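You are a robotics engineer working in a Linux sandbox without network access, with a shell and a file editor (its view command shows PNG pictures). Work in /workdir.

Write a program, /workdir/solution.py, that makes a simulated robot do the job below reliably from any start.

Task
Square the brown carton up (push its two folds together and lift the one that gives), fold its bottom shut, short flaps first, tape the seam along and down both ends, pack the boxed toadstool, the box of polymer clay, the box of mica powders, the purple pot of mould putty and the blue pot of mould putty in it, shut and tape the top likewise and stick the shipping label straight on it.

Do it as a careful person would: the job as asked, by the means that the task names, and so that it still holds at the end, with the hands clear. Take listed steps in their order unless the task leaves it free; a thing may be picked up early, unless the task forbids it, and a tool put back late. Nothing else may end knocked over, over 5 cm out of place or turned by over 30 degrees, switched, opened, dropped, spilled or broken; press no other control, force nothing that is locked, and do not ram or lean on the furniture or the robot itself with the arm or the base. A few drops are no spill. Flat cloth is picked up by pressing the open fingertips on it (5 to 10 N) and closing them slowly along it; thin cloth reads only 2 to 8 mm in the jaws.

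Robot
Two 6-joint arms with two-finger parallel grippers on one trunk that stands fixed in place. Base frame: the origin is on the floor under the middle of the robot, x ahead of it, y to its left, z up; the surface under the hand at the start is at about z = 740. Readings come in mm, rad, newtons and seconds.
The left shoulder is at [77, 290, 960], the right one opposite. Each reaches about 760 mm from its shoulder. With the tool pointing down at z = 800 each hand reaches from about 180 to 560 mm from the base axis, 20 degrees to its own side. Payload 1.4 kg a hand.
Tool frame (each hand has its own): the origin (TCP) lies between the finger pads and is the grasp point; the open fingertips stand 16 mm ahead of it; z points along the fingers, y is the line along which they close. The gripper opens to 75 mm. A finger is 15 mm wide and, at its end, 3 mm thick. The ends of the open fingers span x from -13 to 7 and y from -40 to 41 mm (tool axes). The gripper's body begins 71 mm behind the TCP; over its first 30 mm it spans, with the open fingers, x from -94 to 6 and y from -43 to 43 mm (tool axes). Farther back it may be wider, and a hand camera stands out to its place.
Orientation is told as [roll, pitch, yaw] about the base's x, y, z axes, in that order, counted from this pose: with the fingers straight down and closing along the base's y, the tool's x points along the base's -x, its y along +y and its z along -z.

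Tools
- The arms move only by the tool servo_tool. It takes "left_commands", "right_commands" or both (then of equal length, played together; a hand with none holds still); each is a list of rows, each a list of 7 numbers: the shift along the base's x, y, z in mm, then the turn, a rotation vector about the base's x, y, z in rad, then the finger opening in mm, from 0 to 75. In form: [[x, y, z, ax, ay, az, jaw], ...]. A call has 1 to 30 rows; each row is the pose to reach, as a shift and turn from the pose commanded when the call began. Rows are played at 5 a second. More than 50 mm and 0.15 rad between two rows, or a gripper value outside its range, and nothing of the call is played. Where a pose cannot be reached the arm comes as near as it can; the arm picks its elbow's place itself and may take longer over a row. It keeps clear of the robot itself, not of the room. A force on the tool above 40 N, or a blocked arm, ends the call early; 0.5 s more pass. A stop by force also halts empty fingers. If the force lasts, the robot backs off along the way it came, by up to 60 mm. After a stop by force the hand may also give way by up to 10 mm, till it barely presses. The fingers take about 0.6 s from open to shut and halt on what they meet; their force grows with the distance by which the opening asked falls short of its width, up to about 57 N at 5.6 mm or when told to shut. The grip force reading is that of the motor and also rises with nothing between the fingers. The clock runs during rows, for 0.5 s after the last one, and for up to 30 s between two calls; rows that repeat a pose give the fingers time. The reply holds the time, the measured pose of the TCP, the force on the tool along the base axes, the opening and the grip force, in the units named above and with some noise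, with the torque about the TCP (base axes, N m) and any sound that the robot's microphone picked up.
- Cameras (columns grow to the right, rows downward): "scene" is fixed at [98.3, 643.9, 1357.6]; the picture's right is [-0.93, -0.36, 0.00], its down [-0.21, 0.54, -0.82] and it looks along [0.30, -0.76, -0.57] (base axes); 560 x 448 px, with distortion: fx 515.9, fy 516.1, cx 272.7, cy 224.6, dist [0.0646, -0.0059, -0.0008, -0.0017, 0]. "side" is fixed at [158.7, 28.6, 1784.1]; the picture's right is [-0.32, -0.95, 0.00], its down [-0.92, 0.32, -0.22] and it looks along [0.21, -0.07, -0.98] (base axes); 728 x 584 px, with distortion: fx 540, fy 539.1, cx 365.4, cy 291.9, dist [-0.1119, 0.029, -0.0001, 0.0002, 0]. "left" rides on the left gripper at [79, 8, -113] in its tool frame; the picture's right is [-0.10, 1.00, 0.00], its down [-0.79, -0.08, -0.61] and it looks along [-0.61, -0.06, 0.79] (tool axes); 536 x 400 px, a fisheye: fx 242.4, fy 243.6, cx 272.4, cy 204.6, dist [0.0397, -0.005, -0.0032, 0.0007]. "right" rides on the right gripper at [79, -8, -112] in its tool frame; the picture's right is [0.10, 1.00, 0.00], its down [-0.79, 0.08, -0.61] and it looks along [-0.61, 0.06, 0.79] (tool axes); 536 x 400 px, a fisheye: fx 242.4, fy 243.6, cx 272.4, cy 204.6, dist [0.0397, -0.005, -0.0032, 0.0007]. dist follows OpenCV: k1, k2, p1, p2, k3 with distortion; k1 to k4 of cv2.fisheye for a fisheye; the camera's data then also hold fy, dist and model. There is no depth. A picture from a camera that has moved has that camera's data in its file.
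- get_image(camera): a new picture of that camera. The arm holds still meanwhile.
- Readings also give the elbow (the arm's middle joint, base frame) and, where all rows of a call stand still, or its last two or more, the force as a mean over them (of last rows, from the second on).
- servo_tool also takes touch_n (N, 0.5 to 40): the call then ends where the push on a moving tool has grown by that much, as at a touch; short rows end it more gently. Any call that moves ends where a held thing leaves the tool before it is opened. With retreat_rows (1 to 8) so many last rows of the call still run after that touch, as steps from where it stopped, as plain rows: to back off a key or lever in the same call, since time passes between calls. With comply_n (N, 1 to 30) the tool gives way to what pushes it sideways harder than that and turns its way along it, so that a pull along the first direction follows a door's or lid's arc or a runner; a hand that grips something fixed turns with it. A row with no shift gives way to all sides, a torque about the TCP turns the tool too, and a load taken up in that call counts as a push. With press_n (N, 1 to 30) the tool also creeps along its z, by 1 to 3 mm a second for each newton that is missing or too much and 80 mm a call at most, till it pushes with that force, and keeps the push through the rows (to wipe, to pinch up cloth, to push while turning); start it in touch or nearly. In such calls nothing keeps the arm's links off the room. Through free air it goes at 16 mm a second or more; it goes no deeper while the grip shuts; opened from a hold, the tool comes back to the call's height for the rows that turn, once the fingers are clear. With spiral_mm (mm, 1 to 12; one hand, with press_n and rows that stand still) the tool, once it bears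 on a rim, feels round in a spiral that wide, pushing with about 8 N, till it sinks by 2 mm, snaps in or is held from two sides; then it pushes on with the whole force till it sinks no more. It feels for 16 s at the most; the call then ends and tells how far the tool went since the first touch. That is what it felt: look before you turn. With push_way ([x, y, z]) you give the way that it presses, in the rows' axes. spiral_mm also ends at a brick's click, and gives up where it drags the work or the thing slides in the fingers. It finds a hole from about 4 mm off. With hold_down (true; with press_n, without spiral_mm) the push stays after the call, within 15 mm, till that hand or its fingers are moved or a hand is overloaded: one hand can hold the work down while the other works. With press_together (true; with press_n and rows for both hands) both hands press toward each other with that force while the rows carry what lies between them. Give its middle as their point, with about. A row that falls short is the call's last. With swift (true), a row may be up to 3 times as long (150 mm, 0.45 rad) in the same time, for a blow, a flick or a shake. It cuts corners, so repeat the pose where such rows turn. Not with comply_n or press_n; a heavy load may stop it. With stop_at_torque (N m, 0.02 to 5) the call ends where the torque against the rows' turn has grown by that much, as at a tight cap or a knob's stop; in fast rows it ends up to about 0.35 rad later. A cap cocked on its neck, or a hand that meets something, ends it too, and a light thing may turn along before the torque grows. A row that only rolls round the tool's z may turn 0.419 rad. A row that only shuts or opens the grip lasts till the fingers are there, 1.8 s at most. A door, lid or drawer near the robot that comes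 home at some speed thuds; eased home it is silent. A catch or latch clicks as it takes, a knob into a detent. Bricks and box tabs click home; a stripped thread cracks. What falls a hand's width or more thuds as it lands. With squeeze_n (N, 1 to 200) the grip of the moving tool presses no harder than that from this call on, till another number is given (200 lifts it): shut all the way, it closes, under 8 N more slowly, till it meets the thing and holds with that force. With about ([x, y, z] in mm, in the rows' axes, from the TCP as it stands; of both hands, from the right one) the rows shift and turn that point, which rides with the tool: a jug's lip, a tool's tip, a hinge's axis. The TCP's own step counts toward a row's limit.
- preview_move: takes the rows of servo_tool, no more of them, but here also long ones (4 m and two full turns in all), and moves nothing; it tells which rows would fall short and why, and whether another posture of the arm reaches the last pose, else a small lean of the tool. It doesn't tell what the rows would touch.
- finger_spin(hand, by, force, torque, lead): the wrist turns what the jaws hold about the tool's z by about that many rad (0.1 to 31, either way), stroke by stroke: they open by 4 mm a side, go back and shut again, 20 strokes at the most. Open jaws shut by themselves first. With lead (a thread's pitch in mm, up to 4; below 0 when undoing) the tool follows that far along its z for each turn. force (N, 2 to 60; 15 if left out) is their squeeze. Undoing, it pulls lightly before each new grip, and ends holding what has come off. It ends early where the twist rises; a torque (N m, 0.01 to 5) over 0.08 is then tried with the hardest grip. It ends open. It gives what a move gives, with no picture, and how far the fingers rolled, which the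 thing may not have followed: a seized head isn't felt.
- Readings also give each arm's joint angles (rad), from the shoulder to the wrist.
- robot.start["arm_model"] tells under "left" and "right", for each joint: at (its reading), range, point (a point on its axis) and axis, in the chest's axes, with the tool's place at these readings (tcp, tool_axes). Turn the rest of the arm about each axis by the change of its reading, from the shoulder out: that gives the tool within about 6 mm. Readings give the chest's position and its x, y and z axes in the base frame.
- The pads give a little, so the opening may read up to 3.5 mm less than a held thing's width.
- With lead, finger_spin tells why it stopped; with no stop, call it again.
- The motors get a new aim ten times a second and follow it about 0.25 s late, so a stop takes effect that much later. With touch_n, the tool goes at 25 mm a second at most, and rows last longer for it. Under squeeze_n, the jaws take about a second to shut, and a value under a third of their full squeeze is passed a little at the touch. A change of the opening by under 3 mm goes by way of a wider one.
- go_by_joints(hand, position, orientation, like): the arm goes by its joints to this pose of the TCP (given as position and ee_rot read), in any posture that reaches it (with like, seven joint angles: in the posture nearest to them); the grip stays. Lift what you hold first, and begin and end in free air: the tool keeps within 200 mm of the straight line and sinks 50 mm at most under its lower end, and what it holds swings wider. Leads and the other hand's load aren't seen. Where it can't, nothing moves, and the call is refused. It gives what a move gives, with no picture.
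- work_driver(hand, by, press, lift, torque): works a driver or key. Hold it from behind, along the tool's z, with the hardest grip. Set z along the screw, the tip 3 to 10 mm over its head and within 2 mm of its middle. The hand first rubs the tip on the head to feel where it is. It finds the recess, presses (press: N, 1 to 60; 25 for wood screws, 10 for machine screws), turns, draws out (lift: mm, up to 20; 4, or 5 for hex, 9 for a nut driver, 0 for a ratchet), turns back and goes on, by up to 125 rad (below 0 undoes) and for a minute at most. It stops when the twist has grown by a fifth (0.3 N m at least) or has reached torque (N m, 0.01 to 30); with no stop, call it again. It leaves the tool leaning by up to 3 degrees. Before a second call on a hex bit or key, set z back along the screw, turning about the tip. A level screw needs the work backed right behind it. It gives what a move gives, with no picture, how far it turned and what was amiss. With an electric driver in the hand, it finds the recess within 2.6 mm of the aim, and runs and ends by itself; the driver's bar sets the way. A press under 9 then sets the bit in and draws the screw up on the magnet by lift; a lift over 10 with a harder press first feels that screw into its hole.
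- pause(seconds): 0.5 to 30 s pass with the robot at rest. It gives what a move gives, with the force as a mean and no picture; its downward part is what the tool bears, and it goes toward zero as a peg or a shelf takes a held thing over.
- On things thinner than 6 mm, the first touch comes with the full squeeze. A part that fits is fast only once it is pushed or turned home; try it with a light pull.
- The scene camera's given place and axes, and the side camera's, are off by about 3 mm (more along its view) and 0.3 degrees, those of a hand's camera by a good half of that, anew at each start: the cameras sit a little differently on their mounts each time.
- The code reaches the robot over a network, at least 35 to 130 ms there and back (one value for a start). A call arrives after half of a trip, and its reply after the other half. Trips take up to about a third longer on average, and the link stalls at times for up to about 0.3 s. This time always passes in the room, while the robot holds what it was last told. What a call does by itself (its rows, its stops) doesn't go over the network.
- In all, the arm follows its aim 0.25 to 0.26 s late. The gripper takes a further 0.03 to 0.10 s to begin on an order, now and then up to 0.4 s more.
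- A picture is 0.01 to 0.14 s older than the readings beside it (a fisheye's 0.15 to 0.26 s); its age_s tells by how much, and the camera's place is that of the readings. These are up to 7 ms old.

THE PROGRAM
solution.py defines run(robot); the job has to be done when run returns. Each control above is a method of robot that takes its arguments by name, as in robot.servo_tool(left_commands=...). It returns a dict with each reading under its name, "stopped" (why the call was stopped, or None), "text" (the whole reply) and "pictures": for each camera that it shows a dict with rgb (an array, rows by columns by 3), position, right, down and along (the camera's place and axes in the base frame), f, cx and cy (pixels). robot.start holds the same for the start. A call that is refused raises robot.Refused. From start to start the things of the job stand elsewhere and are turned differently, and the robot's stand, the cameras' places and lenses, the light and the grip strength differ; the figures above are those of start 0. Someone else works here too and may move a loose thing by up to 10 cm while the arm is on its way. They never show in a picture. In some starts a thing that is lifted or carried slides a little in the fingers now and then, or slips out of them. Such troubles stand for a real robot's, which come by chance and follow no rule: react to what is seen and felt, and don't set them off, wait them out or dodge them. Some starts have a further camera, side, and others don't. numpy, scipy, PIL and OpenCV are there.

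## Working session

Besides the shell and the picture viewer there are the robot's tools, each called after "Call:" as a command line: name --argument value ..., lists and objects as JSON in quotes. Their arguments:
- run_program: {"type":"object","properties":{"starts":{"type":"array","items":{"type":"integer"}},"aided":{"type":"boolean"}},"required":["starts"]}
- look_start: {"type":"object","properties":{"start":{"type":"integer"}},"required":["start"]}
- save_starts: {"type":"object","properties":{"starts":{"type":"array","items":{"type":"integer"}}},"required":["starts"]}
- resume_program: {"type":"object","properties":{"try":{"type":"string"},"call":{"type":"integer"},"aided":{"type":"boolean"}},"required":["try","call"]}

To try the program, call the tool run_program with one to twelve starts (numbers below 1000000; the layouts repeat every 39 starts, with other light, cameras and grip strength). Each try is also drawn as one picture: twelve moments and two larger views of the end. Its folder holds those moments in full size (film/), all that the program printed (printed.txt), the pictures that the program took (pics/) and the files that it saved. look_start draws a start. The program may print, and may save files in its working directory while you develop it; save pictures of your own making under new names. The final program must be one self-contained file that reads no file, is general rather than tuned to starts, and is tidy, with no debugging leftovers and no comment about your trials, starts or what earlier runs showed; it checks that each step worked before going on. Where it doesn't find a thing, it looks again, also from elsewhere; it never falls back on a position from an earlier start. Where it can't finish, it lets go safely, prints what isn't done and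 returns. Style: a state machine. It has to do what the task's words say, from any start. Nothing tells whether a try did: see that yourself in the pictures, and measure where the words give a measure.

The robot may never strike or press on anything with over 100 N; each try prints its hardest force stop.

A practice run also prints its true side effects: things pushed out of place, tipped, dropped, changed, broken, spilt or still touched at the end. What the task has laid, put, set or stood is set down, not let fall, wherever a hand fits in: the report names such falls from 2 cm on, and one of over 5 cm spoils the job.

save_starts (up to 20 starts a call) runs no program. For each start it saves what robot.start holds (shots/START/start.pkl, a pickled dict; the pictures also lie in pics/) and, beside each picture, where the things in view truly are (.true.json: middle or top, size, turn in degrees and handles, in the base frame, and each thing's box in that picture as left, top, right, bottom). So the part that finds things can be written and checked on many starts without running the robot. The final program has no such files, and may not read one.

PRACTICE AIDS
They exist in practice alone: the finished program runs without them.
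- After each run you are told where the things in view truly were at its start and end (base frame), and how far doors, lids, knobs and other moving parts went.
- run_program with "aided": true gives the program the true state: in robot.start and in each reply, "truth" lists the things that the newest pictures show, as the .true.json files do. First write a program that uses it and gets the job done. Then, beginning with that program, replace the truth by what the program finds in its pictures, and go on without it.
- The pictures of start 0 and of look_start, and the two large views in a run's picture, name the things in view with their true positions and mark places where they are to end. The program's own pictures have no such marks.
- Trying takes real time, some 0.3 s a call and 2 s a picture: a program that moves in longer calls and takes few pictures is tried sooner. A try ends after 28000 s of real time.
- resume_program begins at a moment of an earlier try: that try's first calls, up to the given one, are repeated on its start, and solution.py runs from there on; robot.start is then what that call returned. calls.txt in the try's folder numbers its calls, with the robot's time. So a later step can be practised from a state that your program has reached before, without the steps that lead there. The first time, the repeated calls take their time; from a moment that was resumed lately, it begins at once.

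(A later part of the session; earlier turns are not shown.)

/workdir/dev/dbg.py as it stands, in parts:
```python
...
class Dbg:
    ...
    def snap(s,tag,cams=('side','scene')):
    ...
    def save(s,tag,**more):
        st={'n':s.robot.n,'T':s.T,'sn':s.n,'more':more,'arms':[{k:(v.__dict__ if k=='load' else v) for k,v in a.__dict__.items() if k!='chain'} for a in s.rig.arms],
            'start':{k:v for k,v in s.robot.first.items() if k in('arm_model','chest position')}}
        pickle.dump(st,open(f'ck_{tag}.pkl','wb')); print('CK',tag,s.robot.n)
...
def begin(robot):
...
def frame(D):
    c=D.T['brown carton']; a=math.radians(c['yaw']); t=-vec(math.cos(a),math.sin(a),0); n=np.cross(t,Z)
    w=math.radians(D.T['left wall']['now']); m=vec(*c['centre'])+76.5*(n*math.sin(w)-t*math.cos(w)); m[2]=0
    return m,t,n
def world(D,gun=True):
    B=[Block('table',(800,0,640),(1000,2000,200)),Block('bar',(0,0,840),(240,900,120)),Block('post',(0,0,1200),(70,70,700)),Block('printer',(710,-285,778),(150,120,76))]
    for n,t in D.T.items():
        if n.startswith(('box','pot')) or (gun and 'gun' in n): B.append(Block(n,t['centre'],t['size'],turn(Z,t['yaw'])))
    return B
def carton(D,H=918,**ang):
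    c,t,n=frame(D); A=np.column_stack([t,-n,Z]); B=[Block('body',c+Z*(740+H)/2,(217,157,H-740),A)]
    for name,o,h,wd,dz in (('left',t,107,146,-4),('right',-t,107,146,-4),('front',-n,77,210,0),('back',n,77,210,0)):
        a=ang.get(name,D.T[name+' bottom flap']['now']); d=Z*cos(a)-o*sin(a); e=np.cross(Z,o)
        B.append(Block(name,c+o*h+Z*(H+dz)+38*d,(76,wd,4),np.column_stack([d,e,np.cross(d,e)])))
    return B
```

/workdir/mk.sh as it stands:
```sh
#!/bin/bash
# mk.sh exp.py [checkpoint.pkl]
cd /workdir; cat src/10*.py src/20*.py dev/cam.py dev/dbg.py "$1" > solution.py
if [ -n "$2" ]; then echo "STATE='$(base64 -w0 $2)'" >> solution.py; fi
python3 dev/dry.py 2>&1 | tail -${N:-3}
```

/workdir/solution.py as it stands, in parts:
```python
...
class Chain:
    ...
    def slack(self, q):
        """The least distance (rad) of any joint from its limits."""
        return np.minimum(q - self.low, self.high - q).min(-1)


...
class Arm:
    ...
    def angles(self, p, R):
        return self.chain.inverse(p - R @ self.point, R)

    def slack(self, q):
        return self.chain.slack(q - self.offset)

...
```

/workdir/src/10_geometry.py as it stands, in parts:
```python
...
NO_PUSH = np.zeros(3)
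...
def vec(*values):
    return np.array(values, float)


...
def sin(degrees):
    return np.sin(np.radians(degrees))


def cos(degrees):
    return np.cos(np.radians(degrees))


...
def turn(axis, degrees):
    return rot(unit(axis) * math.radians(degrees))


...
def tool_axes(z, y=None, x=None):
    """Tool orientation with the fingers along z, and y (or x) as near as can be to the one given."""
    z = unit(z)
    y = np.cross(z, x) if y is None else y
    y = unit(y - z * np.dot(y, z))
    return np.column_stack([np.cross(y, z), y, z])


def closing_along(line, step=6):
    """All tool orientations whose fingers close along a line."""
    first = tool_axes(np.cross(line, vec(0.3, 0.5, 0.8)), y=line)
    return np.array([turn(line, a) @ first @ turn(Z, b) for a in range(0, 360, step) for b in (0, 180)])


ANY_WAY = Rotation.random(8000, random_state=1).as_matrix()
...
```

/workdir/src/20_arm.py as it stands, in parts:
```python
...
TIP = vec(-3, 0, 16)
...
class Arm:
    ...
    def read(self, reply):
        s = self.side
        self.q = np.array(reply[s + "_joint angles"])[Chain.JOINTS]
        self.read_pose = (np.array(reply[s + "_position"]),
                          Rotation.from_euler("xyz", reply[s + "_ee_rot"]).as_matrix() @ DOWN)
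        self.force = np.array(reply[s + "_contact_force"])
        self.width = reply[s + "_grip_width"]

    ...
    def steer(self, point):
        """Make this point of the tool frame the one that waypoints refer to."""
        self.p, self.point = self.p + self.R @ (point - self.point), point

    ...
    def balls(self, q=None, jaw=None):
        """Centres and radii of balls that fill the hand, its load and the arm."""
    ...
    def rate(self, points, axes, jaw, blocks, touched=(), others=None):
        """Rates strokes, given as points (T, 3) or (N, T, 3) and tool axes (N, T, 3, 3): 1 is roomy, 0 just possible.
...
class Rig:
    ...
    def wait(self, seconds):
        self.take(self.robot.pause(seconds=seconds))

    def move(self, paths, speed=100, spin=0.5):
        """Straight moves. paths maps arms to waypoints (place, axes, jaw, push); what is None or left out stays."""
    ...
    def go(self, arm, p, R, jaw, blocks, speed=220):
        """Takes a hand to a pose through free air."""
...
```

View /workdir/pics/a.png

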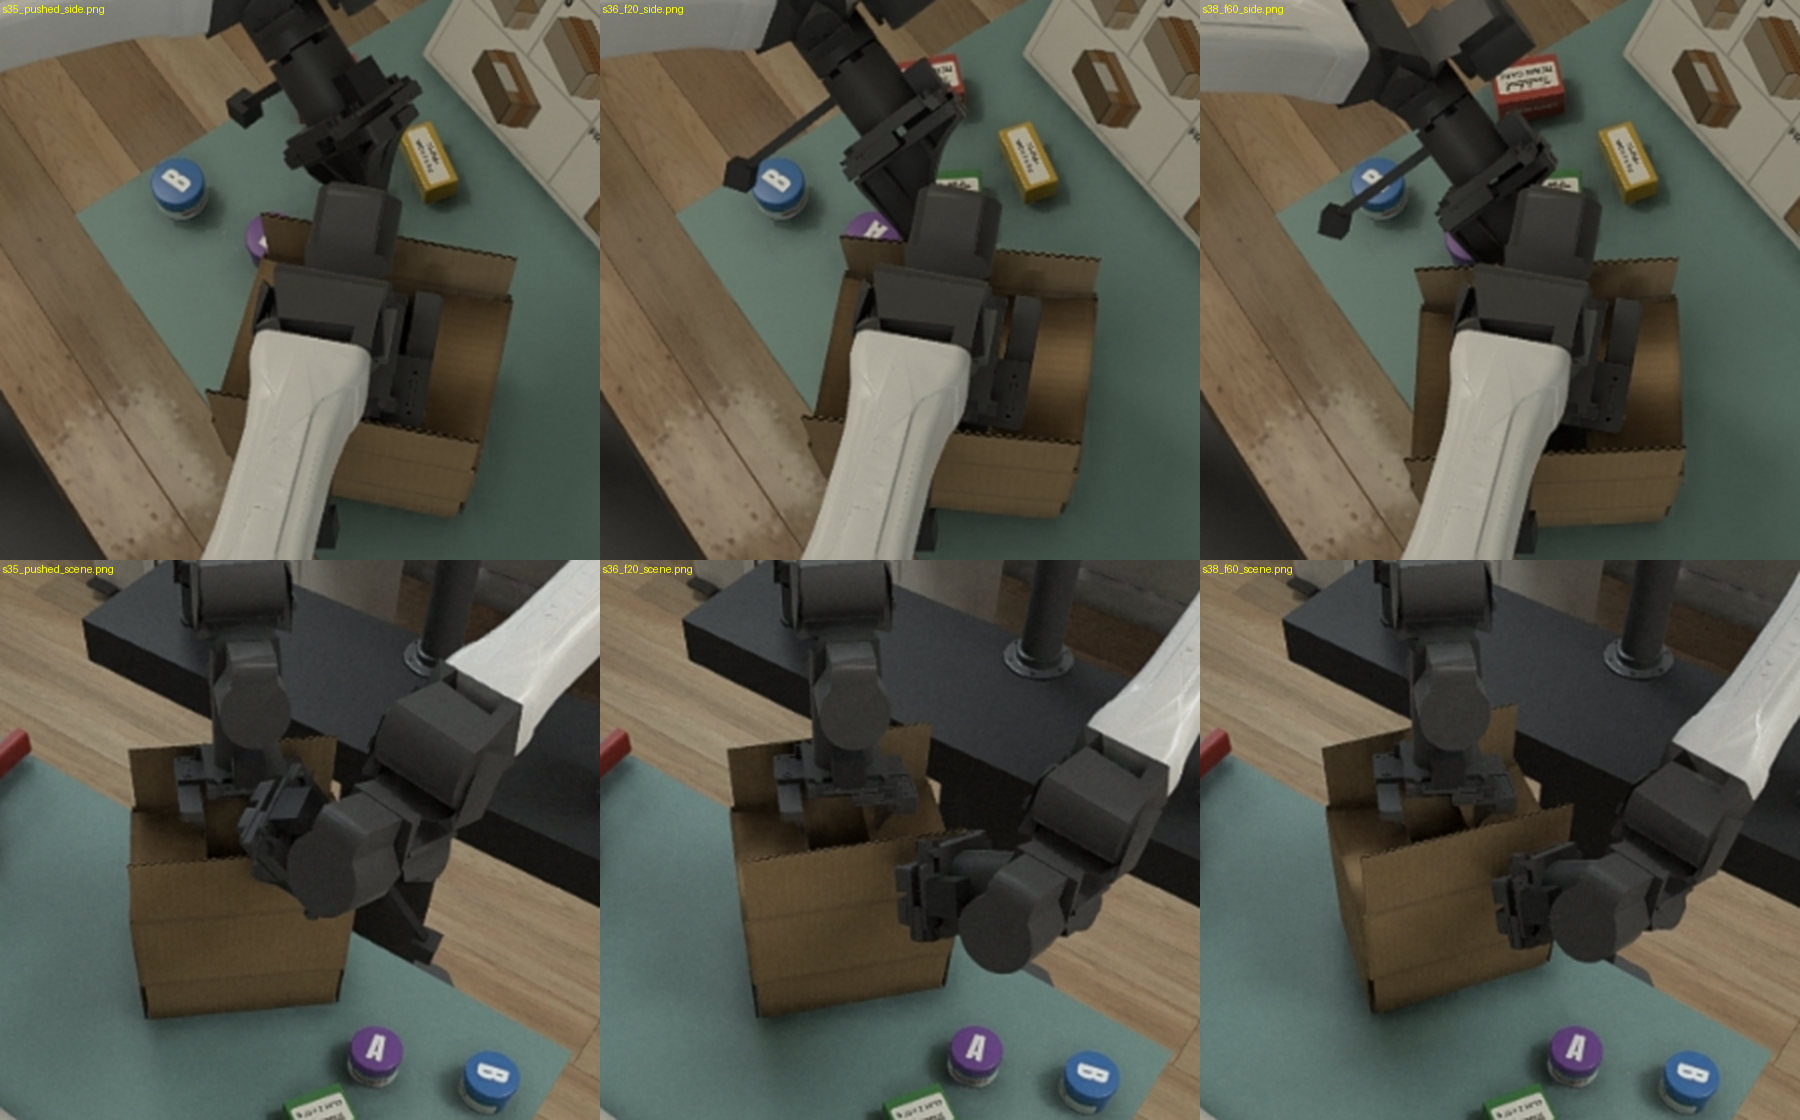

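```bash
cd /workdir && cat > dev/e16.py <<'EOF'
def run(robot):
    robot,rig,L,R,D=begin(robot); D.snap('go',('side',))
    c,t,n=frame(D); W=world(D); C=carton(D); H=918
    def at(a,ang,f=3,s=0,r=66):
        return (c+s*t+a.sign*n*(77-r*sin(ang)+6*cos(ang))+Z*(H+r*cos(ang)+4*sin(ang)),None,None,-f*(Z*sin(ang)+a.sign*n*cos(ang))*np.clip(ang/45,0,1))
    p=c-25*n+Z*905; K=closing_along(t,3)
    sweep=[carton(D,back=g)[-1] for g in (0,20,40)]+[C[3]]
    sc=R.rate(np.array([p,p+45*Z]),K[:,None],75,W+sweep); k=sc.argmax(); print(sc[k],K[k][:,2]@n,K[k][:,0]@n)
    rig.go(R,p+45*Z,K[k],75,W+C)
    rig.move({R:[(p,None,None,-3*Z),(p-40*Z+5*n,None,None,-5*Z)]},speed=40); D.snap('pushed',('side','right','scene'))
    K=ANY_WAY; ob=R.balls()
    sc=np.min([L.rate(at(L,g)[0][None],K[:,None],0,W,carton(D,back=g,left=90,right=90),ob if g<70 else None) for g in (0,20,40,90)],0); k=sc.argmax(); print(sc[k],K[k][:,2],K[k][:,0])
    rig.go(L,at(L,-20)[0],K[k],0,W+C)
    for g in (10,20,30,45):
        rig.move({L:[at(L,h,6) for h in (g-5,g)],R:[(None,None,None,-5*Z+n*min(g/7,4))]},speed=50); D.snap('f%d'%g,('side','scene'))
    rig.move({L:[at(L,h,6) for h in (55,60)],R:[(p,None,None,-2*Z+3*n),(p+45*Z-10*n,None,None,NO_PUSH)]}); D.snap('out'); rig.go(R,c-130*n+1010*Z,tool_axes(n-Z,x=-n),0,W+carton(D)); rig.move({L:[at(L,h,7) for h in (70,80,90)]}); D.snap('back'); D.save('back')
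    if D.T['back bottom flap']['now']<50: return
    c,t,n=frame(D); ob=L.balls()
    sc=np.min([R.rate(at(R,g,s=-10)[0][None],K[:,None],0,W,carton(D,front=g,left=90,right=90,back=90),ob) for g in (0,30,60,90)],0); k=sc.argmax(); print(sc[k],K[k][:,2],K[k][:,0])
    rig.go(R,at(R,-20,s=-10)[0],K[k],0,W+carton(D))
    for g in (30,60,90):
        rig.move({R:[at(R,h,6,-10) for h in (g-20,g-10,g)],L:[(None,None,None,-12*Z-3*n*cos(g))]},speed=50); D.snap('f%d'%g,('side','scene'))
    rig.move({R:[(None,None,None,-9*Z)]}); rig.wait(30); D.snap('shut'); D.save('shut')
    rig.move({a:[at(a,g,0,s) for g in (90,70,50,30,10)] for a,s in((L,0),(R,-10))}); D.snap('rel'); D.save('rel')
EOF
N=8 ./mk.sh dev/e16.py runs/021_start1/ck_half.pkl
```

```text
    t=time.time(); S.run(f); print('time',f.r['time'],'cpu',time.time()-t)
                   ~~~~~^^^
  File "/workdir/solution.py", line 552, in run
    rig.go(L,at(L,-20)[0],K[k],0,W+C)
    ~~~~~~^^^^^^^^^^^^^^^^^^^^^^^^^^^
  File "/workdir/solution.py", line 380, in go
    raise Trouble(f"the {arm.side} hand cannot reach {p.round()}")
solution.Trouble: the left hand cannot reach [523. 103. 979.]
```

```bash
cd /workdir && sed -i 's/for g in (0,20,40,90)\]/for g in (-12,20,40,90)]/; s/at(L,-20)/at(L,-12)/' dev/e16.py && N=8 ./mk.sh dev/e16.py runs/021_start1/ck_half.pkl
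```

```text
-0.1042111540615955 0.23511518827213307 -0.971967513985812
-6.691999578077365 [ 0.3 -0.9 -0.2] [-0.7 -0.  -0.8]
CK back 117
time 25.9 cpu 1.035872459411621
```

```bash
cd /workdir && cat > dev/e17.py <<'EOF'
def run(robot):
    robot,rig,L,R,D=begin(robot); D.snap('go',('side',))
    c,t,n=frame(D); W=world(D); C=carton(D); H=918
    def at(a,ang,f=3,s=0,r=66):
        return (c+s*t+a.sign*n*(77-r*sin(ang)+6*cos(ang))+Z*(H+r*cos(ang)+4*sin(ang)),None,None,-f*(Z*sin(ang)+a.sign*n*cos(ang))*np.clip(ang/45,0,1))
    p=c-32*n+Z*905; K=closing_along(t,3)
    sweep=[carton(D,back=g)[-1] for g in (0,20,40)]+[C[3]]
    sc=R.rate(np.array([p,p+45*Z]),K[:,None],75,W+sweep); k=sc.argmax(); print(sc[k],K[k][:,2]@n,K[k][:,0]@n)
    rig.go(R,p+45*Z,K[k],75,W+C)
    rig.move({R:[(p,None,None,-3*Z)]},speed=40); D.snap('pushed',('side',))
    L.steer(vec(-3,0,4)); G=np.arange(0,76,15); B=np.array([turn(np.cross(n,Z),g) for g in G]); P=c+77*n+H*Z+90*t+B@Z*58
    K=closing_along(n,5); sc=L.rate(P,B@K[:,None],6,W,C[:1],R.balls())-.5*K[:,:,2]@t; k=sc.argmax(); print(sc[k],K[k][:,2],K[k][:,0])
    rig.go(L,P[0]-45*K[k][:,2],K[k],45,W+C)
    rig.move({L:[(P[0],),(),(None,None,0),(),(),(),()]},speed=50); D.snap('pinch')
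    for i in range(1,5):
        rig.move({L:[(P[i],B[i]@K[k],None,-Z*min(i+1,5))]},speed=50); D.snap('f%d'%G[i],('side','scene'))
    rig.move({R:[(p+45*Z-10*n,None,None,NO_PUSH)],L:[(P[5],B[5]@K[k])]}); D.snap('out'); D.save('back')
    c,t,n=frame(D); ob=L.balls(); K=ANY_WAY
    sc=np.min([R.rate(at(R,g)[0][None],K[:,None],0,W,carton(D,front=g,left=90,right=90,back=80),ob) for g in (-15,30,60,90)],0); k=sc.argmax(); print(sc[k],K[k][:,2],K[k][:,0])
    rig.go(R,at(R,-15)[0],K[k],0,W+carton(D))
    for g in (30,60,90):
        rig.move({R:[at(R,h,7,r=60) for h in (g-20,g-10,g)],L:[(None,None,None,-5*Z-4*n*cos(g))]},speed=50); D.snap('g%d'%g,('side','scene'))
    D.save('both')
EOF
N=8 ./mk.sh dev/e17.py runs/021_start1/ck_half.pkl
```

```text
-0.3546043780363423 0.23511518827213307 -0.971967513985812
0.9393204273688252 [ 0.5 -0.7 -0.5] [-0.3  0.4 -0.9]
CK back 116
1.1558110675353208 [ 0.6  0.5 -0.6] [-0.4 -0.4 -0.8]
CK both 120
time 34.40000000000001 cpu 1.2856943607330322
```

Call:
resume_program --try "021_start1" --call 106 --aided true

```text
start 1: the program ran to its end; ended at 191 s after 34 calls; force stops 0; side effects: pk carton back bottom is still touched; pk carton front bottom is still touched; picture: runs/024_start1/film.png
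truly, at the start (base frame, mm): brown carton middle [505.0, 35.0, 742.0], turned -90.0 degrees; boxed toadstool middle [611.0, 346.0, 761.0], turned 155.0 degrees; brown carton inside top [460.0, 35.0, 818.0], turned -90.0 degrees; box of polymer clay middle [553.0, 222.0, 757.0], turned -32.0 degrees; box of mica powders middle [638.0, 186.0, 756.0], turned -100.0 degrees; pot of mould putty middle [460.0, 227.0, 761.0], turned 107.0 degrees; pot of mould putty middle [417.0, 336.0, 761.0], turned 16.0 degrees; shipping label middle [675.0, -285.0, 815.0], turned -90.0 degrees; brown carton left bottom flap middle [420.0, 65.0, 748.0], turned to 0.0 degrees (shut 90.0, open 0.0); red tape gun middle [469.0, -378.0, 769.0], turned 6.0 degrees; brown carton front bottom flap middle [416.0, 35.0, 742.0], turned to 0.0 degrees (shut 90.0, open 0.0); brown carton left wall middle [505.0, 65.0, 748.0], turned to 2.0 degrees (shut 90.0, open 0.0); brown carton left top flap middle [590.0, 65.0, 748.0], turned to 0.0 degrees (shut 90.0, open 0.0); brown carton right bottom flap middle [420.0, -145.0, 744.0], turned to -0.0 degrees (shut 90.0, open 0.0); brown carton front top flap middle [594.0, 35.0, 742.0], turned to 0.0 degrees (shut 90.0, open 0.0); brown carton back bottom flap middle [416.0, -115.0, 751.0], turned to 0.0 degrees (shut 90.0, open 0.0)
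truly, at the end (base frame, mm): brown carton middle [366.0, -31.0, 868.0], turned -49.0 degrees; boxed toadstool middle [611.0, 346.0, 761.0], turned 155.0 degrees; brown carton inside top [422.0, 18.0, 915.0], turned -49.0 degrees; box of polymer clay middle [553.0, 222.0, 757.0], turned -32.0 degrees; box of mica powders middle [644.0, 212.0, 756.0], turned -105.0 degrees; pot of mould putty middle [460.0, 227.0, 761.0], turned 107.0 degrees; pot of mould putty middle [417.0, 336.0, 761.0], turned 16.0 degrees; shipping label middle [675.0, -285.0, 815.0], turned -90.0 degrees; brown carton left bottom flap middle [377.0, 69.0, 917.0], turned to 88.2 degrees (shut 90.0, open 0.0); brown carton left wall middle [355.0, 99.0, 869.0], turned to 88.8 degrees (shut 90.0, open 0.0); brown carton front bottom flap middle [346.0, -47.0, 949.0], turned to -35.9 degrees (shut 90.0, open 0.0); brown carton back bottom flap middle [454.0, 43.0, 934.0], turned to 72.5 degrees (shut 90.0, open 0.0); brown carton right bottom flap middle [468.0, -34.0, 920.0], turned to 88.9 degrees (shut 90.0, open 0.0); brown carton back wall middle [484.0, 67.0, 874.0], turned to 91.2 degrees (shut 90.0, open 0.0); brown carton right wall middle [495.0, -63.0, 873.0], turned to 88.8 degrees (shut 90.0, open 0.0); brown carton front top flap middle [372.0, -29.0, 779.0], turned to 3.9 degrees (shut 90.0, open 0.0)
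truly, parts that move: brown carton left bottom flap turns from 90 (shut) to 0 (open) degrees: 0 at the start, 0 to 102.6 on the way, 88.2 at the end; brown carton front bottom flap turns from 90 (shut) to 0 (open) degrees: 0 at the start, -35.9 to 1.3 on the way, -35.9 at the end; brown carton left wall turns from 90 (shut) to 0 (open) degrees: 2 at the start, 2 to 88.8 on the way, 88.8 at the end; brown carton left top flap turns from 90 (shut) to 0 (open) degrees: 0 at the start, 0 to 0.8 on the way, 0.8 at the end; brown carton right bottom flap turns from 90 (shut) to 0 (open) degrees: -0 at the start, -0 to 100.3 on the way, 88.9 at the end; brown carton front top flap turns from 90 (shut) to 0 (open) degrees: 0 at the start, 0 to 3.9 on the way, 3.9 at the end; brown carton back bottom flap turns from 90 (shut) to 0 (open) degrees: 0 at the start, 0 to 72.5 on the way, 72.5 at the end; brown carton back wall turns from 90 (shut) to 0 (open) degrees: 92.4 at the start, 91.2 to 92.6 on the way, 91.2 at the end
go btf=6 lbf=75 lw=88 rbf=80 ([371, -21, 866], -48.0, 90) l d[ 0  1 -1] F[-10  -1  -4] w0 r d[2 1 1] F[3 2 1] w60
0.45477391810712325 0.27778249844032665 -0.9606439941831988
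pushed lbf=102 lw=88 rbf=100 ([371, -21, 866], -48.0, 90) l d[ 0  1 -1] F[-7 -1 -2] w0 r d[-1 -3 -1] F[4 4 4] w75
1.0021336259892903 [ 0.6 -0.6 -0.5] [-0.4  0.4 -0.8]
pinch lbf=103 lw=87 rbf=100 ([371, -22, 866], -47.0, 90) l d[ 1  1 -2] F[-2  2  0] w2 r d[-1 -4 -2] F[2 3 3] w75
f15 bbf=14 lbf=102 lw=88 rbf=100 ([371, -22, 866], -47.0, 90) l d[-1  3 -2] F[6 1 4] w2 r d[-1 -3 -2] F[3 3 3] w75
f30 bbf=29 lbf=102 lw=88 rbf=100 ([370, -22, 867], -47.0, 90) l d[-1  2 -1] F[ 6 -1  4] w2 r d[-1 -3 -2] F[2 3 3] w75
f45 bbf=45 lbf=102 lw=88 rbf=100 ([371, -22, 866], -47.0, 90) l d[-1  2 -1] F[1 2 8] w2 r d[-1 -3 -2] F[2 3 2] w75
f60 bbf=59 fbf=-9 lbf=103 lw=88 rbf=100 ([370, -23, 866], -47.0, 90) l d[ 0  0 -1] F[ 1  2 10] w3 r d[-1 -4 -2] F[1 2 3] w75
out bbf=69 fbf=-29 lbf=88 lw=88 rbf=89 ([370, -26, 869], -48.0, 87) l d[-2 -3  8] F[-2  3 12] w3 r d[ 1 -2 -3] F[-1 -1 -3] w75
CK back 130
1.1543712432727038 [ 0.6  0.5 -0.6] [-0.4 -0.4 -0.8]
g30 bbf=70 fbf=-31 lbf=88 lw=88 rbf=89 ([367, -29, 869], -49.0, 87) l d[-3 -8  8] F[-2  4 11] w3 r d[ 3  3 -4] F[-3 -4 -1] w0
g60 bbf=70 fbf=-32 lbf=88 lw=88 rbf=89 ([367, -29, 869], -49.0, 87) l d[-3 -8  7] F[-2  2 11] w3 r d[-10  -9 -27] F[-3 -3 -1] w0
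g90 bbf=72 fbf=-36 ftf=4 lbf=88 lw=89 rbf=89 ([366, -31, 868], -49.0, 88) l d[-3 -6  3] F[-2  1  8] w3 r d[-10  -8 -19] F[2 1 8] w0
CK both 140
```

```bash
cd /workdir && cat dev/e6.py | head -40; cat > dev/e18.py <<'EOF'
def run(robot):
    robot,rig,L,R,D=begin(robot)
    c,t,n=frame(D); W=world(D); H=918
    def at(a,ang,f=3,s=0,r=66):
        return (c+s*t+a.sign*n*(77-r*sin(ang)+6*cos(ang))+Z*(H+r*cos(ang)+4*sin(ang)),None,None,-f*(Z*sin(ang)+a.sign*n*cos(ang))*np.clip(ang/45,0,1))
    rig.go(R,c-90*n+1020*Z,tool_axes(n-Z,x=-n),0,W+carton(D,front=0)); D.snap('up',('side',))
    c,t,n=frame(D); ob=L.balls(); K=ANY_WAY
    sc=np.min([R.rate(at(R,g,s=-30)[0][None],K[:,None],0,W,carton(D,front=g,left=90,right=90,back=80),ob) for g in (-15,30,60,90)],0)+.3*K[:,:,2]@t; k=sc.argmax(); print(sc[k],K[k][:,2],K[k][:,0])
    rig.go(R,at(R,-20,s=-30)[0],K[k],0,W+carton(D))
    for g in (30,60,90):
        rig.move({R:[at(R,h,7,-30,r=60) for h in (g-20,g-10,g)],L:[(None,None,None,-5*Z-4*n*cos(g))]},speed=50); D.snap('g%d'%g,('side','scene'))
    rig.move({R:[(None,None,None,-12*Z)],L:[(None,None,12,NO_PUSH),(),(),(L.p+45*t,)]},speed=50); D.snap('let'); D.save('both')
    c,t,n=frame(D); L.steer(TIP); G=(15,30,45,60,75,90); P=np.array([at(L,g,s=60,r=66-g/8)[0]-24*n for g in G]); K=np.concatenate([closing_along(turn(Z,a)@n) for a in(-20,0,20)])
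    sc=L.rate(P,K[:,None],45,W,carton(D)[:1],R.balls()); k=sc.argmax(); print(sc[k],K[k][:,2],K[k][:,0])
    rig.go(L,P[0]+25*Z,K[k],45,W+carton(D))
    for p,g in zip(P,G):
        rig.move({L:[(p,None,None,at(L,g,g/10)[3])],R:[(None,None,None,-12*Z+g/10*cos(g)*n)]},speed=50); D.snap('h%d'%g,('side','scene'))
    rig.move({L:[(None,None,None,-17*Z)],R:[(None,None,None,NO_PUSH),(R.p+50*Z-50*n,)]}); D.snap('shut'); D.save('shut')
EOF
N=8 ./mk.sh dev/e18.py runs/024_start1/ck_back.pkl
```

```text
def run(robot):
    robot,rig,L,R,D=begin(robot)
    G=turn(Z,6); hub=vec(469,-378,769)+G@vec(37,9,0); Rg=turn(Y,-10)@DOWN
    g=vec(-89,-27,-14); h=hub+G@g
    rig.move({R:[(h+100*Z,G@Rg,60),(h+40*Z,)]})
    rig.move({R:[(h,)]},speed=40)
    rig.move({R:[(None,None,0)]*4})
    R.load=(.35,TIP+Rg.T@vec(70,15,14))
    G=turn(Z,62); hub=hub-30*X; h=hub+G@g
    rig.move({R:[(R.p+20*Z,),(h+20*Z,G@Rg),(h,)]},speed=50); R.load=None
    Rg=turn(Y,-15)@turn(Z,180)@DOWN
    rig.move({R:[(None,None,70)]*4+[(h+90*Z,),(h+90*Z,turn(Z,-30)@DOWN),(h+70*Z,G@Rg),(h+40*Z,)]})
    rig.move({R:[(h,)]},speed=40)
    rig.move({R:[(None,None,0)]*4})
    R.load=(.45,TIP+Rg.T@vec(70,15,14))
    R.steer(TIP+Rg.T@vec(194,-33,13))
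    rig.move({R:[(R.p+120*Z,)]},speed=80)
    t=unit([-.5,.87,0]); a=vec(540,-150,764)
    rig.move({R:[(a+130*Z,gun_axes(t,60)@Rg),(a+20*Z,)],L:[(vec(470,60,900),tool_axes(vec(.1,-.45,-.8),x=-Y),75)]}); D.save('above',Rg=Rg); D.snap('above',('scene','left'))
    rig.move({R:[(a,None,None,-18*Z)]+[()]*10},speed=20); D.snap('down',('scene','left'))
    rig.move({R:[(R.p+t*60,)]},speed=30); D.snap('pull',('scene','left'))
    rig.move({R:[(None,None,None,0*Z)]*5+[(R.p+Z*40,)]},speed=30); D.snap('lift',('scene','left'))
    t=-X; a=vec(*D.T['left wall']['centre'][:2],762)+15*X
    rig.move({L:[(vec(400,330,950),DOWN)]})
    rig.move({R:[(a+40*Z,gun_axes(t,60)@Rg)]})
    rig.move({R:[(a,None,None,-12*Z)]+[()]*10},speed=20); D.snap('down',('scene',))
    rig.move({R:[(R.p+t*60,)]},speed=30); D.snap('pull',('scene',))
    rig.move({R:[(None,None,None,0*Z)]*5+[(R.p+Z*40,)]},speed=30); D.snap('lift',('scene',))
1.291855190580202 [ 0.   0.9 -0.5] [ 0.5 -0.5 -0.8]
CK both 136
1.2318368854104713 [ 0.3 -0.7 -0.7] [-0.3  0.6 -0.7]
CK shut 145
time 30.699999999999996 cpu 1.3252813816070557
```

Call:
resume_program --try "024_start1" --call 130 --aided true

```text
start 1: the program ran to its end; ended at 217 s after 38 calls; force stops 0; side effects: pk carton back bottom is still touched; picture: runs/025_start1/film.png
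truly, at the start (base frame, mm): brown carton middle [505.0, 35.0, 742.0], turned -90.0 degrees; boxed toadstool middle [611.0, 346.0, 761.0], turned 155.0 degrees; brown carton inside top [460.0, 35.0, 818.0], turned -90.0 degrees; box of polymer clay middle [553.0, 222.0, 757.0], turned -32.0 degrees; box of mica powders middle [638.0, 186.0, 756.0], turned -100.0 degrees; pot of mould putty middle [460.0, 227.0, 761.0], turned 107.0 degrees; pot of mould putty middle [417.0, 336.0, 761.0], turned 16.0 degrees; shipping label middle [675.0, -285.0, 815.0], turned -90.0 degrees; brown carton left bottom flap middle [420.0, 65.0, 748.0], turned to 0.0 degrees (shut 90.0, open 0.0); red tape gun middle [469.0, -378.0, 769.0], turned 6.0 degrees; brown carton front bottom flap middle [416.0, 35.0, 742.0], turned to 0.0 degrees (shut 90.0, open 0.0); brown carton left wall middle [505.0, 65.0, 748.0], turned to 2.0 degrees (shut 90.0, open 0.0); brown carton left top flap middle [590.0, 65.0, 748.0], turned to 0.0 degrees (shut 90.0, open 0.0); brown carton right bottom flap middle [420.0, -145.0, 744.0], turned to -0.0 degrees (shut 90.0, open 0.0); brown carton front top flap middle [594.0, 35.0, 742.0], turned to 0.0 degrees (shut 90.0, open 0.0); brown carton back bottom flap middle [416.0, -115.0, 751.0], turned to 0.0 degrees (shut 90.0, open 0.0)
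truly, at the end (base frame, mm): brown carton middle [346.0, -70.0, 867.0], turned -52.0 degrees; boxed toadstool middle [611.0, 346.0, 761.0], turned 155.0 degrees; brown carton inside top [407.0, -22.0, 909.0], turned -52.0 degrees; box of polymer clay middle [553.0, 222.0, 757.0], turned -32.0 degrees; box of mica powders middle [644.0, 212.0, 756.0], turned -105.0 degrees; pot of mould putty middle [460.0, 227.0, 761.0], turned 107.0 degrees; pot of mould putty middle [417.0, 336.0, 761.0], turned 16.0 degrees; shipping label middle [675.0, -285.0, 815.0], turned -90.0 degrees; brown carton left bottom flap middle [366.0, 29.0, 913.0], turned to 86.7 degrees (shut 90.0, open 0.0); brown carton front bottom flap middle [339.0, -75.0, 954.0], turned to -16.5 degrees (shut 90.0, open 0.0); brown carton back bottom flap middle [446.0, -1.0, 931.0], turned to 62.9 degrees (shut 90.0, open 0.0); brown carton left wall middle [343.0, 59.0, 864.0], turned to 87.4 degrees (shut 90.0, open 0.0); brown carton right bottom flap middle [453.0, -78.0, 909.0], turned to 94.0 degrees (shut 90.0, open 0.0); brown carton back wall middle [471.0, 19.0, 862.0], turned to 92.6 degrees (shut 90.0, open 0.0); brown carton right wall middle [474.0, -110.0, 864.0], turned to 87.4 degrees (shut 90.0, open 0.0); brown carton left top flap middle [342.0, 57.0, 780.0], turned to 0.8 degrees (shut 90.0, open 0.0)
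truly, parts that move: brown carton left bottom flap turns from 90 (shut) to 0 (open) degrees: 0 at the start, 0 to 102.6 on the way, 86.7 at the end; brown carton front bottom flap turns from 90 (shut) to 0 (open) degrees: 0 at the start, -33 to 1.3 on the way, -16.5 at the end; brown carton left wall turns from 90 (shut) to 0 (open) degrees: 2 at the start, 2 to 89.4 on the way, 87.4 at the end; brown carton left top flap turns from 90 (shut) to 0 (open) degrees: 0 at the start, 0 to 0.8 on the way, 0.8 at the end; brown carton right bottom flap turns from 90 (shut) to 0 (open) degrees: -0 at the start, -0 to 125.8 on the way, 94 at the end; brown carton front top flap turns from 90 (shut) to 0 (open) degrees: 0 at the start, 0 to 2.3 on the way, 0.9 at the end; brown carton back bottom flap turns from 90 (shut) to 0 (open) degrees: 0 at the start, 0 to 72 on the way, 62.9 at the end; brown carton back wall turns from 90 (shut) to 0 (open) degrees: 92.4 at the start, 90.6 to 93.2 on the way, 92.6 at the end
up bbf=69 btf=6 fbf=-30 lbf=88 lw=88 rbf=89 ([370, -26, 869], -48.0, 87) l d[-2 -3  8] F[-3  2 12] w3 r d[1 0 1] F[3 4 3] w0
1.291855190580207 [ 0.   0.9 -0.5] [ 0.5 -0.5 -0.8]
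g30 bbf=71 fbf=-32 lbf=88 lw=88 rbf=89 ([367, -29, 869], -49.0, 87) l d[-4 -8  6] F[-1  3  8] w3 r d[10 -1 -3] F[-4 -3 -2] w0
g60 bbf=71 fbf=-32 lbf=88 lw=88 rbf=89 ([366, -30, 869], -49.0, 87) l d[-4 -8  6] F[-1  1  8] w3 r d[  4  -7 -21] F[-6 -3  1] w0
g90 bbf=72 fbf=-33 lbf=88 lw=89 rbf=104 ([363, -36, 866], -50.0, 88) l d[ -3 -10   4] F[-1 -2  7] w3 r d[  0  -9 -15] F[2 0 8] w0
let bbf=40 lbf=83 lw=87 rbf=125 ([331, -54, 866], -59.0, 90) l d[-1 -1  1] F[ 3 -1 -4] w12 r d[-26 -27 -60] F[1 0 3] w0
CK both 145
1.1819984045844558 [ 0.2 -0.8 -0.6] [-0.1  0.6 -0.8]
h15 bbf=40 fbf=-17 lbf=82 rbf=126 ([331, -54, 866], -59.0, 90) l d[-1  0 -2] F[ 0 -1  0] w44 r d[-26 -28 -62] F[2 0 1] w0
h30 bbf=40 lbf=82 lw=87 rbf=126 ([330, -58, 866], -57.0, 90) l d[-10  -2  -6] F[6 0 2] w44 r d[-24 -28 -62] F[0 0 3] w0
h45 bbf=46 btf=5 lbf=84 lw=87 rbf=126 ([325, -75, 866], -51.0, 90) l d[-15  -2  -7] F[2 0 2] w45 r d[-20 -29 -62] F[ 0 -1  3] w0
h60 bbf=48 btf=4 lbf=84 lw=87 rbf=126 ([324, -76, 866], -51.0, 90) l d[-6  1  1] F[5 2 7] w45 r d[-21 -28 -63] F[-6 -2  2] w0
h75 bbf=51 btf=4 lbf=85 lw=87 rbf=125 ([325, -77, 866], -50.0, 90) l d[3 4 8] F[ 1  5 14] w46 r d[-22 -28 -63] F[-4 -1  1] w0
h90 bbf=56 btf=7 lbf=85 lw=87 rbf=124 ([331, -80, 866], -52.0, 90) l d[14  0 17] F[-4  4 14] w46 r d[-33 -34 -71] F[-1  1  1] w0
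shut bbf=63 fbf=-16 lbf=87 lw=87 rbf=94 ([346, -70, 867], -52.0, 92) l d[26 11  3] F[-2  4 20] w46 r d[ 0  0 -1] F[2 3 2] w0
CK shut 168
```

```bash
cd /workdir && python3 - <<'EOF'
a=open('dev/e17.py').read().split('\n'); b=open('dev/e18.py').read().split('\n')
i=[k for k,l in enumerate(a) if "D.save('back')" in l][0]; j=[k for k,l in enumerate(b) if "ob=L.balls(); K=ANY_WAY" in l][0]
s='\n'.join(a[:i+1]+b[j:])
s=s.replace("6,W,C[:1],R.balls())","6,W+[carton(D,front=g)[3] for g in (0,20,40,60)],C[:1],R.balls())").replace("; D.snap('f%d'%G[i],('side','scene'))","").replace("; D.snap('pinch')","").replace("; D.snap('pushed',('side',))","")
open('dev/e19.py','w').write(s)
EOF
N=8 ./mk.sh dev/e19.py runs/021_start1/ck_half.pkl
```

```text
    t=time.time(); S.run(f); print('time',f.r['time'],'cpu',time.time()-t)
                   ~~~~~^^^
  File "/workdir/solution.py", line 562, in run
    rig.move({R:[(None,None,None,-12*Z)],L:[(None,None,12,NO_PUSH),(),(),(L.p+45*t,)]},speed=50); D.snap('let'); D.save('both')
    ~~~~~~~~^^^^^^^^^^^^^^^^^^^^^^^^^^^^^^^^^^^^^^^^^^^^^^^^^^^^^^^^^^^^^^^^^^^^^^^^^^^^^^^^^^^^
  File "/workdir/solution.py", line 371, in move
    raise Trouble(f"the {arm.side} hand cannot reach {p.round()}")
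solution.Trouble: the left hand cannot reach [372. 155. 933.]
```

```bash
cd /workdir && N=20 ./mk.sh dev/e19.py runs/021_start1/ck_half.pkl | head -4; cat > /tmp/t.py <<'EOF'
import sys; sys.path.insert(0,'/workdir'); sys.path.insert(0,'/workdir/dev')
import solution as S
from solution import *
def run(robot):
    robot,rig,L,R,D=begin(robot)
    c,t,n=frame(D); W=world(D); C=carton(D); print(c,t,n); H=918
    L.steer(vec(-3,0,4)); G=np.arange(0,76,15); B=np.array([turn(np.cross(n,Z),g) for g in G]); P=c+77*n+H*Z+90*t+B@Z*58
    for b in range(-10,50,5):
        K=tool_axes(-t*cos(b)-Z*sin(b),x=-Z)
        print(b,L.slack(L.angles(P,B@K)).round(2).tolist(),[L.rate(P,(B@K)[None],6,W+[carton(D,front=g)[3]]).round(2)[0].item() for g in (0,20,40,60,80)],L.rate(P,(B@K)[None],6,W,C[:1]),L.rate(P,(B@K)[None],6,W,(),R.balls()))
S.run=run
exec(open('/workdir/dev/dry.py').read())
EOF
python3 /tmp/t.py
```

```text
-0.3546043780363423 0.23511518827213307 -0.971967513985812
-0.16674117423301926 [ 0.6 -0.7 -0.4] [-0.3  0.3 -0.9]
CK back 116
1.2993806034113011 [ 0.   0.9 -0.5] [ 0.5 -0.5 -0.8]
[441.   36.7   0. ] [-0.6  0.8 -0. ] [ 0.8  0.6 -0. ]
-10 [-0.23, -0.26, -0.29, -0.33, -0.37, -0.4] [-11.61, -11.61, -11.61, -11.61, -11.61] [-11.6] [-11.6]
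-5 [0.04, 0.01, -0.04, -0.12, -0.23, -0.35] [-11.4, -11.4, -11.4, -11.4, -11.4] [-11.4] [-11.4]
0 [0.32, 0.27, 0.19, 0.08, -0.09, -0.3] [-11.19, -11.19, -11.19, -11.19, -11.19] [-11.2] [-11.2]
5 [0.39, 0.3, 0.21, 0.13, 0.04, -0.24] [-10.97, -10.97, -10.97, -10.97, -10.97] [-11.] [-11.]
10 [0.46, 0.35, 0.25, 0.15, 0.07, -0.18] [-10.72, -10.72, -10.72, -10.72, -10.72] [-10.7] [-10.7]
15 [0.53, 0.42, 0.3, 0.18, 0.09, -0.11] [-10.44, -10.44, -10.44, -10.44, -10.44] [-10.4] [-10.4]
20 [0.61, 0.48, 0.35, 0.22, 0.12, -0.04] [-10.15, -10.15, -10.15, -10.15, -10.15] [-10.1] [-10.1]
25 [0.7, 0.56, 0.41, 0.27, 0.15, 0.04] [-0.36, -0.13, -0.51, -0.47, -1.52] [0.2] [0.2]
30 [0.79, 0.63, 0.48, 0.33, 0.2, 0.12] [-0.77, -0.19, -0.8, -0.53, -2.01] [0.5] [0.5]
35 [0.87, 0.71, 0.55, 0.39, 0.25, 0.16] [-0.72, -0.15, -0.86, -0.56, -1.93] [0.4] [0.6]
40 [0.93, 0.8, 0.62, 0.46, 0.31, 0.21] [-0.73, -0.17, -0.87, -0.79, -1.85] [0.] [0.8]
45 [0.92, 0.88, 0.7, 0.53, 0.38, 0.27] [-0.78, -0.5, -0.84, -0.92, -1.78] [-0.1] [1.]
time 0.0 cpu 0.07821536064147949
```

```bash
cd /workdir && python3 - <<'EOF'
s=open('dev/e19.py').read()
s=s.replace("G=np.arange(0,76,15)","G=np.arange(0,61,15)").replace(",L:[(P[5],B[5]@K[k])]","").replace("90*t+B@Z*58","93*t+B@Z*62")
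s=s.replace("(),(),(L.p+45*t,)]","(),(),(P[3]+10*t,B[3]@KL),(P[2]+40*t,B[2]@KL)]").replace("    rig.go(L,P[0]-45","    KL=K[k]; rig.go(L,P[0]-45")
open('dev/e19.py','w').write(s)
EOF
N=8 ./mk.sh dev/e19.py runs/021_start1/ck_half.pkl
```

```text
-0.3546043780363423 0.23511518827213307 -0.971967513985812
0.4669517606675268 [ 0.6 -0.8 -0.1] [-0.1  0.1 -1. ]
CK back 116
1.2993806034113011 [ 0.   0.9 -0.5] [ 0.5 -0.5 -0.8]
CK both 122
1.1998204991870347 [ 0.2 -0.7 -0.7] [-0.2  0.6 -0.8]
CK shut 130
time 53.20000000000001 cpu 1.791759967803955
```

Call:
resume_program --try "021_start1" --call 106 --aided true

```text
start 1: the program crashed; ended at 212 s after 48 calls; force stops 0; side effects: pk carton back bottom is still touched; picture: runs/026_start1/film.png
truly, at the start (base frame, mm): brown carton middle [505.0, 35.0, 742.0], turned -90.0 degrees; boxed toadstool middle [611.0, 346.0, 761.0], turned 155.0 degrees; brown carton inside top [460.0, 35.0, 818.0], turned -90.0 degrees; box of polymer clay middle [553.0, 222.0, 757.0], turned -32.0 degrees; box of mica powders middle [638.0, 186.0, 756.0], turned -100.0 degrees; pot of mould putty middle [460.0, 227.0, 761.0], turned 107.0 degrees; pot of mould putty middle [417.0, 336.0, 761.0], turned 16.0 degrees; shipping label middle [675.0, -285.0, 815.0], turned -90.0 degrees; brown carton left bottom flap middle [420.0, 65.0, 748.0], turned to 0.0 degrees (shut 90.0, open 0.0); red tape gun middle [469.0, -378.0, 769.0], turned 6.0 degrees; brown carton front bottom flap middle [416.0, 35.0, 742.0], turned to 0.0 degrees (shut 90.0, open 0.0); brown carton left wall middle [505.0, 65.0, 748.0], turned to 2.0 degrees (shut 90.0, open 0.0); brown carton left top flap middle [590.0, 65.0, 748.0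], turned to 0.0 degrees (shut 90.0, open 0.0); brown carton right bottom flap middle [420.0, -145.0, 744.0], turned to -0.0 degrees (shut 90.0, open 0.0); brown carton front top flap middle [594.0, 35.0, 742.0], turned to 0.0 degrees (shut 90.0, open 0.0); brown carton back bottom flap middle [416.0, -115.0, 751.0], turned to 0.0 degrees (shut 90.0, open 0.0)
truly, at the end (base frame, mm): brown carton middle [395.0, -20.0, 866.0], turned -30.0 degrees; boxed toadstool middle [611.0, 346.0, 761.0], turned 155.0 degrees; brown carton inside top [433.0, 47.0, 911.0], turned -30.0 degrees; box of polymer clay middle [553.0, 222.0, 757.0], turned -32.0 degrees; box of mica powders middle [644.0, 212.0, 756.0], turned -105.0 degrees; pot of mould putty middle [460.0, 227.0, 761.0], turned 107.0 degrees; pot of mould putty middle [417.0, 336.0, 761.0], turned 16.0 degrees; shipping label middle [675.0, -285.0, 815.0], turned -90.0 degrees; brown carton front bottom flap middle [395.0, -19.0, 955.0], turned to 0.5 degrees (shut 90.0, open 0.0); brown carton left bottom flap middle [376.0, 78.0, 917.0], turned to 84.2 degrees (shut 90.0, open 0.0); brown carton back bottom flap middle [465.0, 89.0, 946.0], turned to 40.0 degrees (shut 90.0, open 0.0); brown carton left wall middle [343.0, 98.0, 866.0], turned to 87.4 degrees (shut 90.0, open 0.0); brown carton back wall middle [477.0, 110.0, 866.0], turned to 92.6 degrees (shut 90.0, open 0.0); brown carton right bottom flap middle [497.0, 12.0, 914.0], turned to 88.5 degrees (shut 90.0, open 0.0); brown carton right wall middle [529.0, -8.0, 866.0], turned to 87.4 degrees (shut 90.0, open 0.0); brown carton left top flap middle [344.0, 98.0, 781.0], turned to 0.8 degrees (shut 90.0, open 0.0)
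truly, parts that move: brown carton left bottom flap turns from 90 (shut) to 0 (open) degrees: 0 at the start, 0 to 102.4 on the way, 84.2 at the end; brown carton front bottom flap turns from 90 (shut) to 0 (open) degrees: 0 at the start, 0 to 7.4 on the way, 0.5 at the end; brown carton left wall turns from 90 (shut) to 0 (open) degrees: 2 at the start, 2 to 87.7 on the way, 87.4 at the end; brown carton left top flap turns from 90 (shut) to 0 (open) degrees: 0 at the start, 0 to 0.8 on the way, 0.8 at the end; brown carton right bottom flap turns from 90 (shut) to 0 (open) degrees: -0 at the start, -0 to 100 on the way, 88.5 at the end; brown carton front top flap turns from 90 (shut) to 0 (open) degrees: 0 at the start, -0.1 to 1.4 on the way, 0.7 at the end; brown carton back bottom flap turns from 90 (shut) to 0 (open) degrees: 0 at the start, 0 to 61.2 on the way, 40 at the end; brown carton back wall turns from 90 (shut) to 0 (open) degrees: 92.4 at the start, 92.3 to 92.6 on the way, 92.6 at the end
0
0.45477391810712325 0.27778249844032665 -0.9606439941831988
0.3665209571495115 [ 0.7 -0.7 -0.1] [-0.1  0.1 -1. ]
out bbf=60 lbf=86 lw=88 rbf=89 ([370, -23, 866], -47.0, 90) l d[ 0 -1 -2] F[2 2 7] w2 r d[ 1 -2 -4] F[-1  0 -3] w75
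CK back 119
1.2887720864173025 [ 0.   0.9 -0.5] [ 0.5 -0.5 -0.8]
g30 bbf=61 fbf=7 lbf=86 lw=88 rbf=89 ([377, -19, 868], -45.0, 90) l d[ 0  3 -3] F[4 1 1] w2 r d[ -6  -7 -13] F[-9 -5  0] w0
g60 bbf=61 lbf=86 lw=88 rbf=89 ([386, -10, 867], -43.0, 91) l d[ 4 11 -4] F[2 0 3] w2 r d[-17 -18 -38] F[-8 -6 -1] w0
g90 bbf=61 lbf=86 lw=88 rbf=89 ([387, -7, 866], -42.0, 90) l d[ 5 13 -4] F[1 1 4] w2 r d[-25 -23 -44] F[ 0 -2  3] w0
let bbf=34 lbf=82 lw=88 rbf=88 ([391, -20, 866], -34.0, 90) l d[-1 -1  1] F[ 2 -2 -3] w12 r d[-34 -34 -69] F[ 0 -1  2] w0
CK both 134
1.2073922806955792 [ 0.4 -0.6 -0.7] [-0.4  0.6 -0.7]
h15 bbf=34 lbf=82 lw=88 rbf=88 ([391, -20, 867], -34.0, 90) l d[-2  0 -2] F[0 0 2] w44 r d[-35 -34 -73] F[-4 -2  1] w0
h30 bbf=35 lbf=82 lw=88 rbf=88 ([393, -20, 866], -32.0, 90) l d[-6 -3 -3] F[6 0 3] w44 r d[-33 -33 -72] F[-2 -1  1] w0
h45 bbf=38 lbf=82 lw=87 rbf=88 ([393, -23, 866], -23.0, 90) l d[-4  2 -1] F[5 2 6] w45 r d[-32 -33 -72] F[-1 -3  1] w0
h60 bbf=39 lbf=83 lw=87 rbf=88 ([393, -24, 866], -23.0, 90) l d[ 7 13 -1] F[ 4  6 10] w45 r d[-32 -33 -72] F[-1 -3  0] w0
h75 bbf=41 lbf=83 lw=87 rbf=88 ([393, -24, 866], -23.0, 90) l d[13 16 10] F[ 0  5 16] w46 r d[-31 -34 -72] F[-1 -2  1] w0
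h90 bbf=47 lbf=84 lw=87 rbf=89 ([395, -25, 866], -25.0, 90) l d[21 15 18] F[-5  7 17] w46 r d[-36 -36 -73] F[-2 -2 -1] w0
NOTE 212.4 stopped in row 8 (left hand): the arm was blocked (hand on something outside); the commanded pose is now the measured one []
Traceback (most recent call last):
  File "solution.py", line 568, in run
    rig.move({L:[(None,None,None,-17*Z)],R:[(None,None,None,NO_PUSH),(R.p+50*Z-50*n,)]}); D.snap('shut'); D.save('shut')
    ~~~~~~~~^^^^^^^^^^^^^^^^^^^^^^^^^^^^^^^^^^^^^^^^^^^^^^^^^^^^^^^^^^^^^^^^^^^^^^^^^^^^
  File "solution.py", line 374, in move
    self.play(rows)
    ~~~~~~~~~^^^^^^
  File "solution.py", line 416, in play
    raise Trouble(reply["stopped"])
<run_path>.Trouble: stopped in row 8 (left hand): the arm was blocked (hand on something outside); the commanded pose is now the measured one
```

```bash
cd /workdir && cat > dev/e20.py <<'EOF'
def run(robot):
    robot,rig,L,R,D=begin(robot)
    c,t,n=frame(D); W=world(D); H=918
    def at(a,ang,f=3,s=0,r=66):
        return (c+s*t+a.sign*n*(77-r*sin(ang)+6*cos(ang))+Z*(H+r*cos(ang)+4*sin(ang)),None,None,-f*(Z*sin(ang)+a.sign*n*cos(ang))*np.clip(ang/45,0,1))
    pin=L.point; L.steer(pin+L.R.T@(c+77*n+H*Z-L.p))
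    way=[(-112,58,0,0),(-95,58,3,1),(-80,56,6,2),(-60,53,6,3),(-35,48,5,4),(-22,30,4,6),(-20,15,2,8),(-20,3,0,10)]
    P=np.array([c+u*n+Z*(H+h) for u,h,_,_ in way]); K=tool_axes(-Z+.2*n,x=-n)
    rig.go(R,P[0],K,0,W+carton(D))
    for p,(u,h,f,g) in list(zip(P,way))[1:]:
        rig.move({R:[(p,None,None,f*n-g*Z)],L:[(None,None,None,-4*Z-f*n)]},speed=50); D.snap('g%d'%u,('side','scene'))
    KL=L.R; L.steer(pin); hinge=c+77*n+H*Z; B=turn(np.cross(n,Z),-25); p=hinge+B@(L.p-hinge)
    rig.move({R:[(None,None,None,-13*Z)],L:[(p,B@KL,None,NO_PUSH),(None,None,20),(),(),(p+40*t,)]},speed=50); D.snap('let'); D.save('both')
    c,t,n=frame(D); L.steer(TIP); G=(25,45,60,75,90); P=np.array([at(L,g,s=75,r=66-g/8)[0]-24*n for g in G]); K=np.concatenate([closing_along(turn(Z,a)@n) for a in(-20,0,20)])
    sc=L.rate(P,K[:,None],45,W,carton(D)[:1],R.balls()); k=sc.argmax(); print(sc[k],K[k][:,2],K[k][:,0])
    rig.go(L,P[0]+25*Z,K[k],45,W+carton(D))
    for p,g in zip(P,G):
        f=np.clip((g-30)/3,0,9); rig.move({L:[(p,None,None,at(L,g,f)[3])],R:[(None,None,None,-13*Z+f*cos(g)*n*.7)]},speed=50); D.snap('h%d'%g,('side','scene'))
    rig.move({L:[(None,None,None,-17*Z)],R:[(None,None,None,NO_PUSH),(R.p+40*Z-50*n,)]}); D.snap('shut'); D.save('shut')
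EOF
N=8 ./mk.sh dev/e20.py runs/026_start1/ck_back.pkl
```

```text
CK both 130
1.0749569616232435 [ 0.4 -0.8 -0.4] [-0.2  0.4 -0.9]
CK shut 137
time 31.799999999999994 cpu 0.6475422382354736
```

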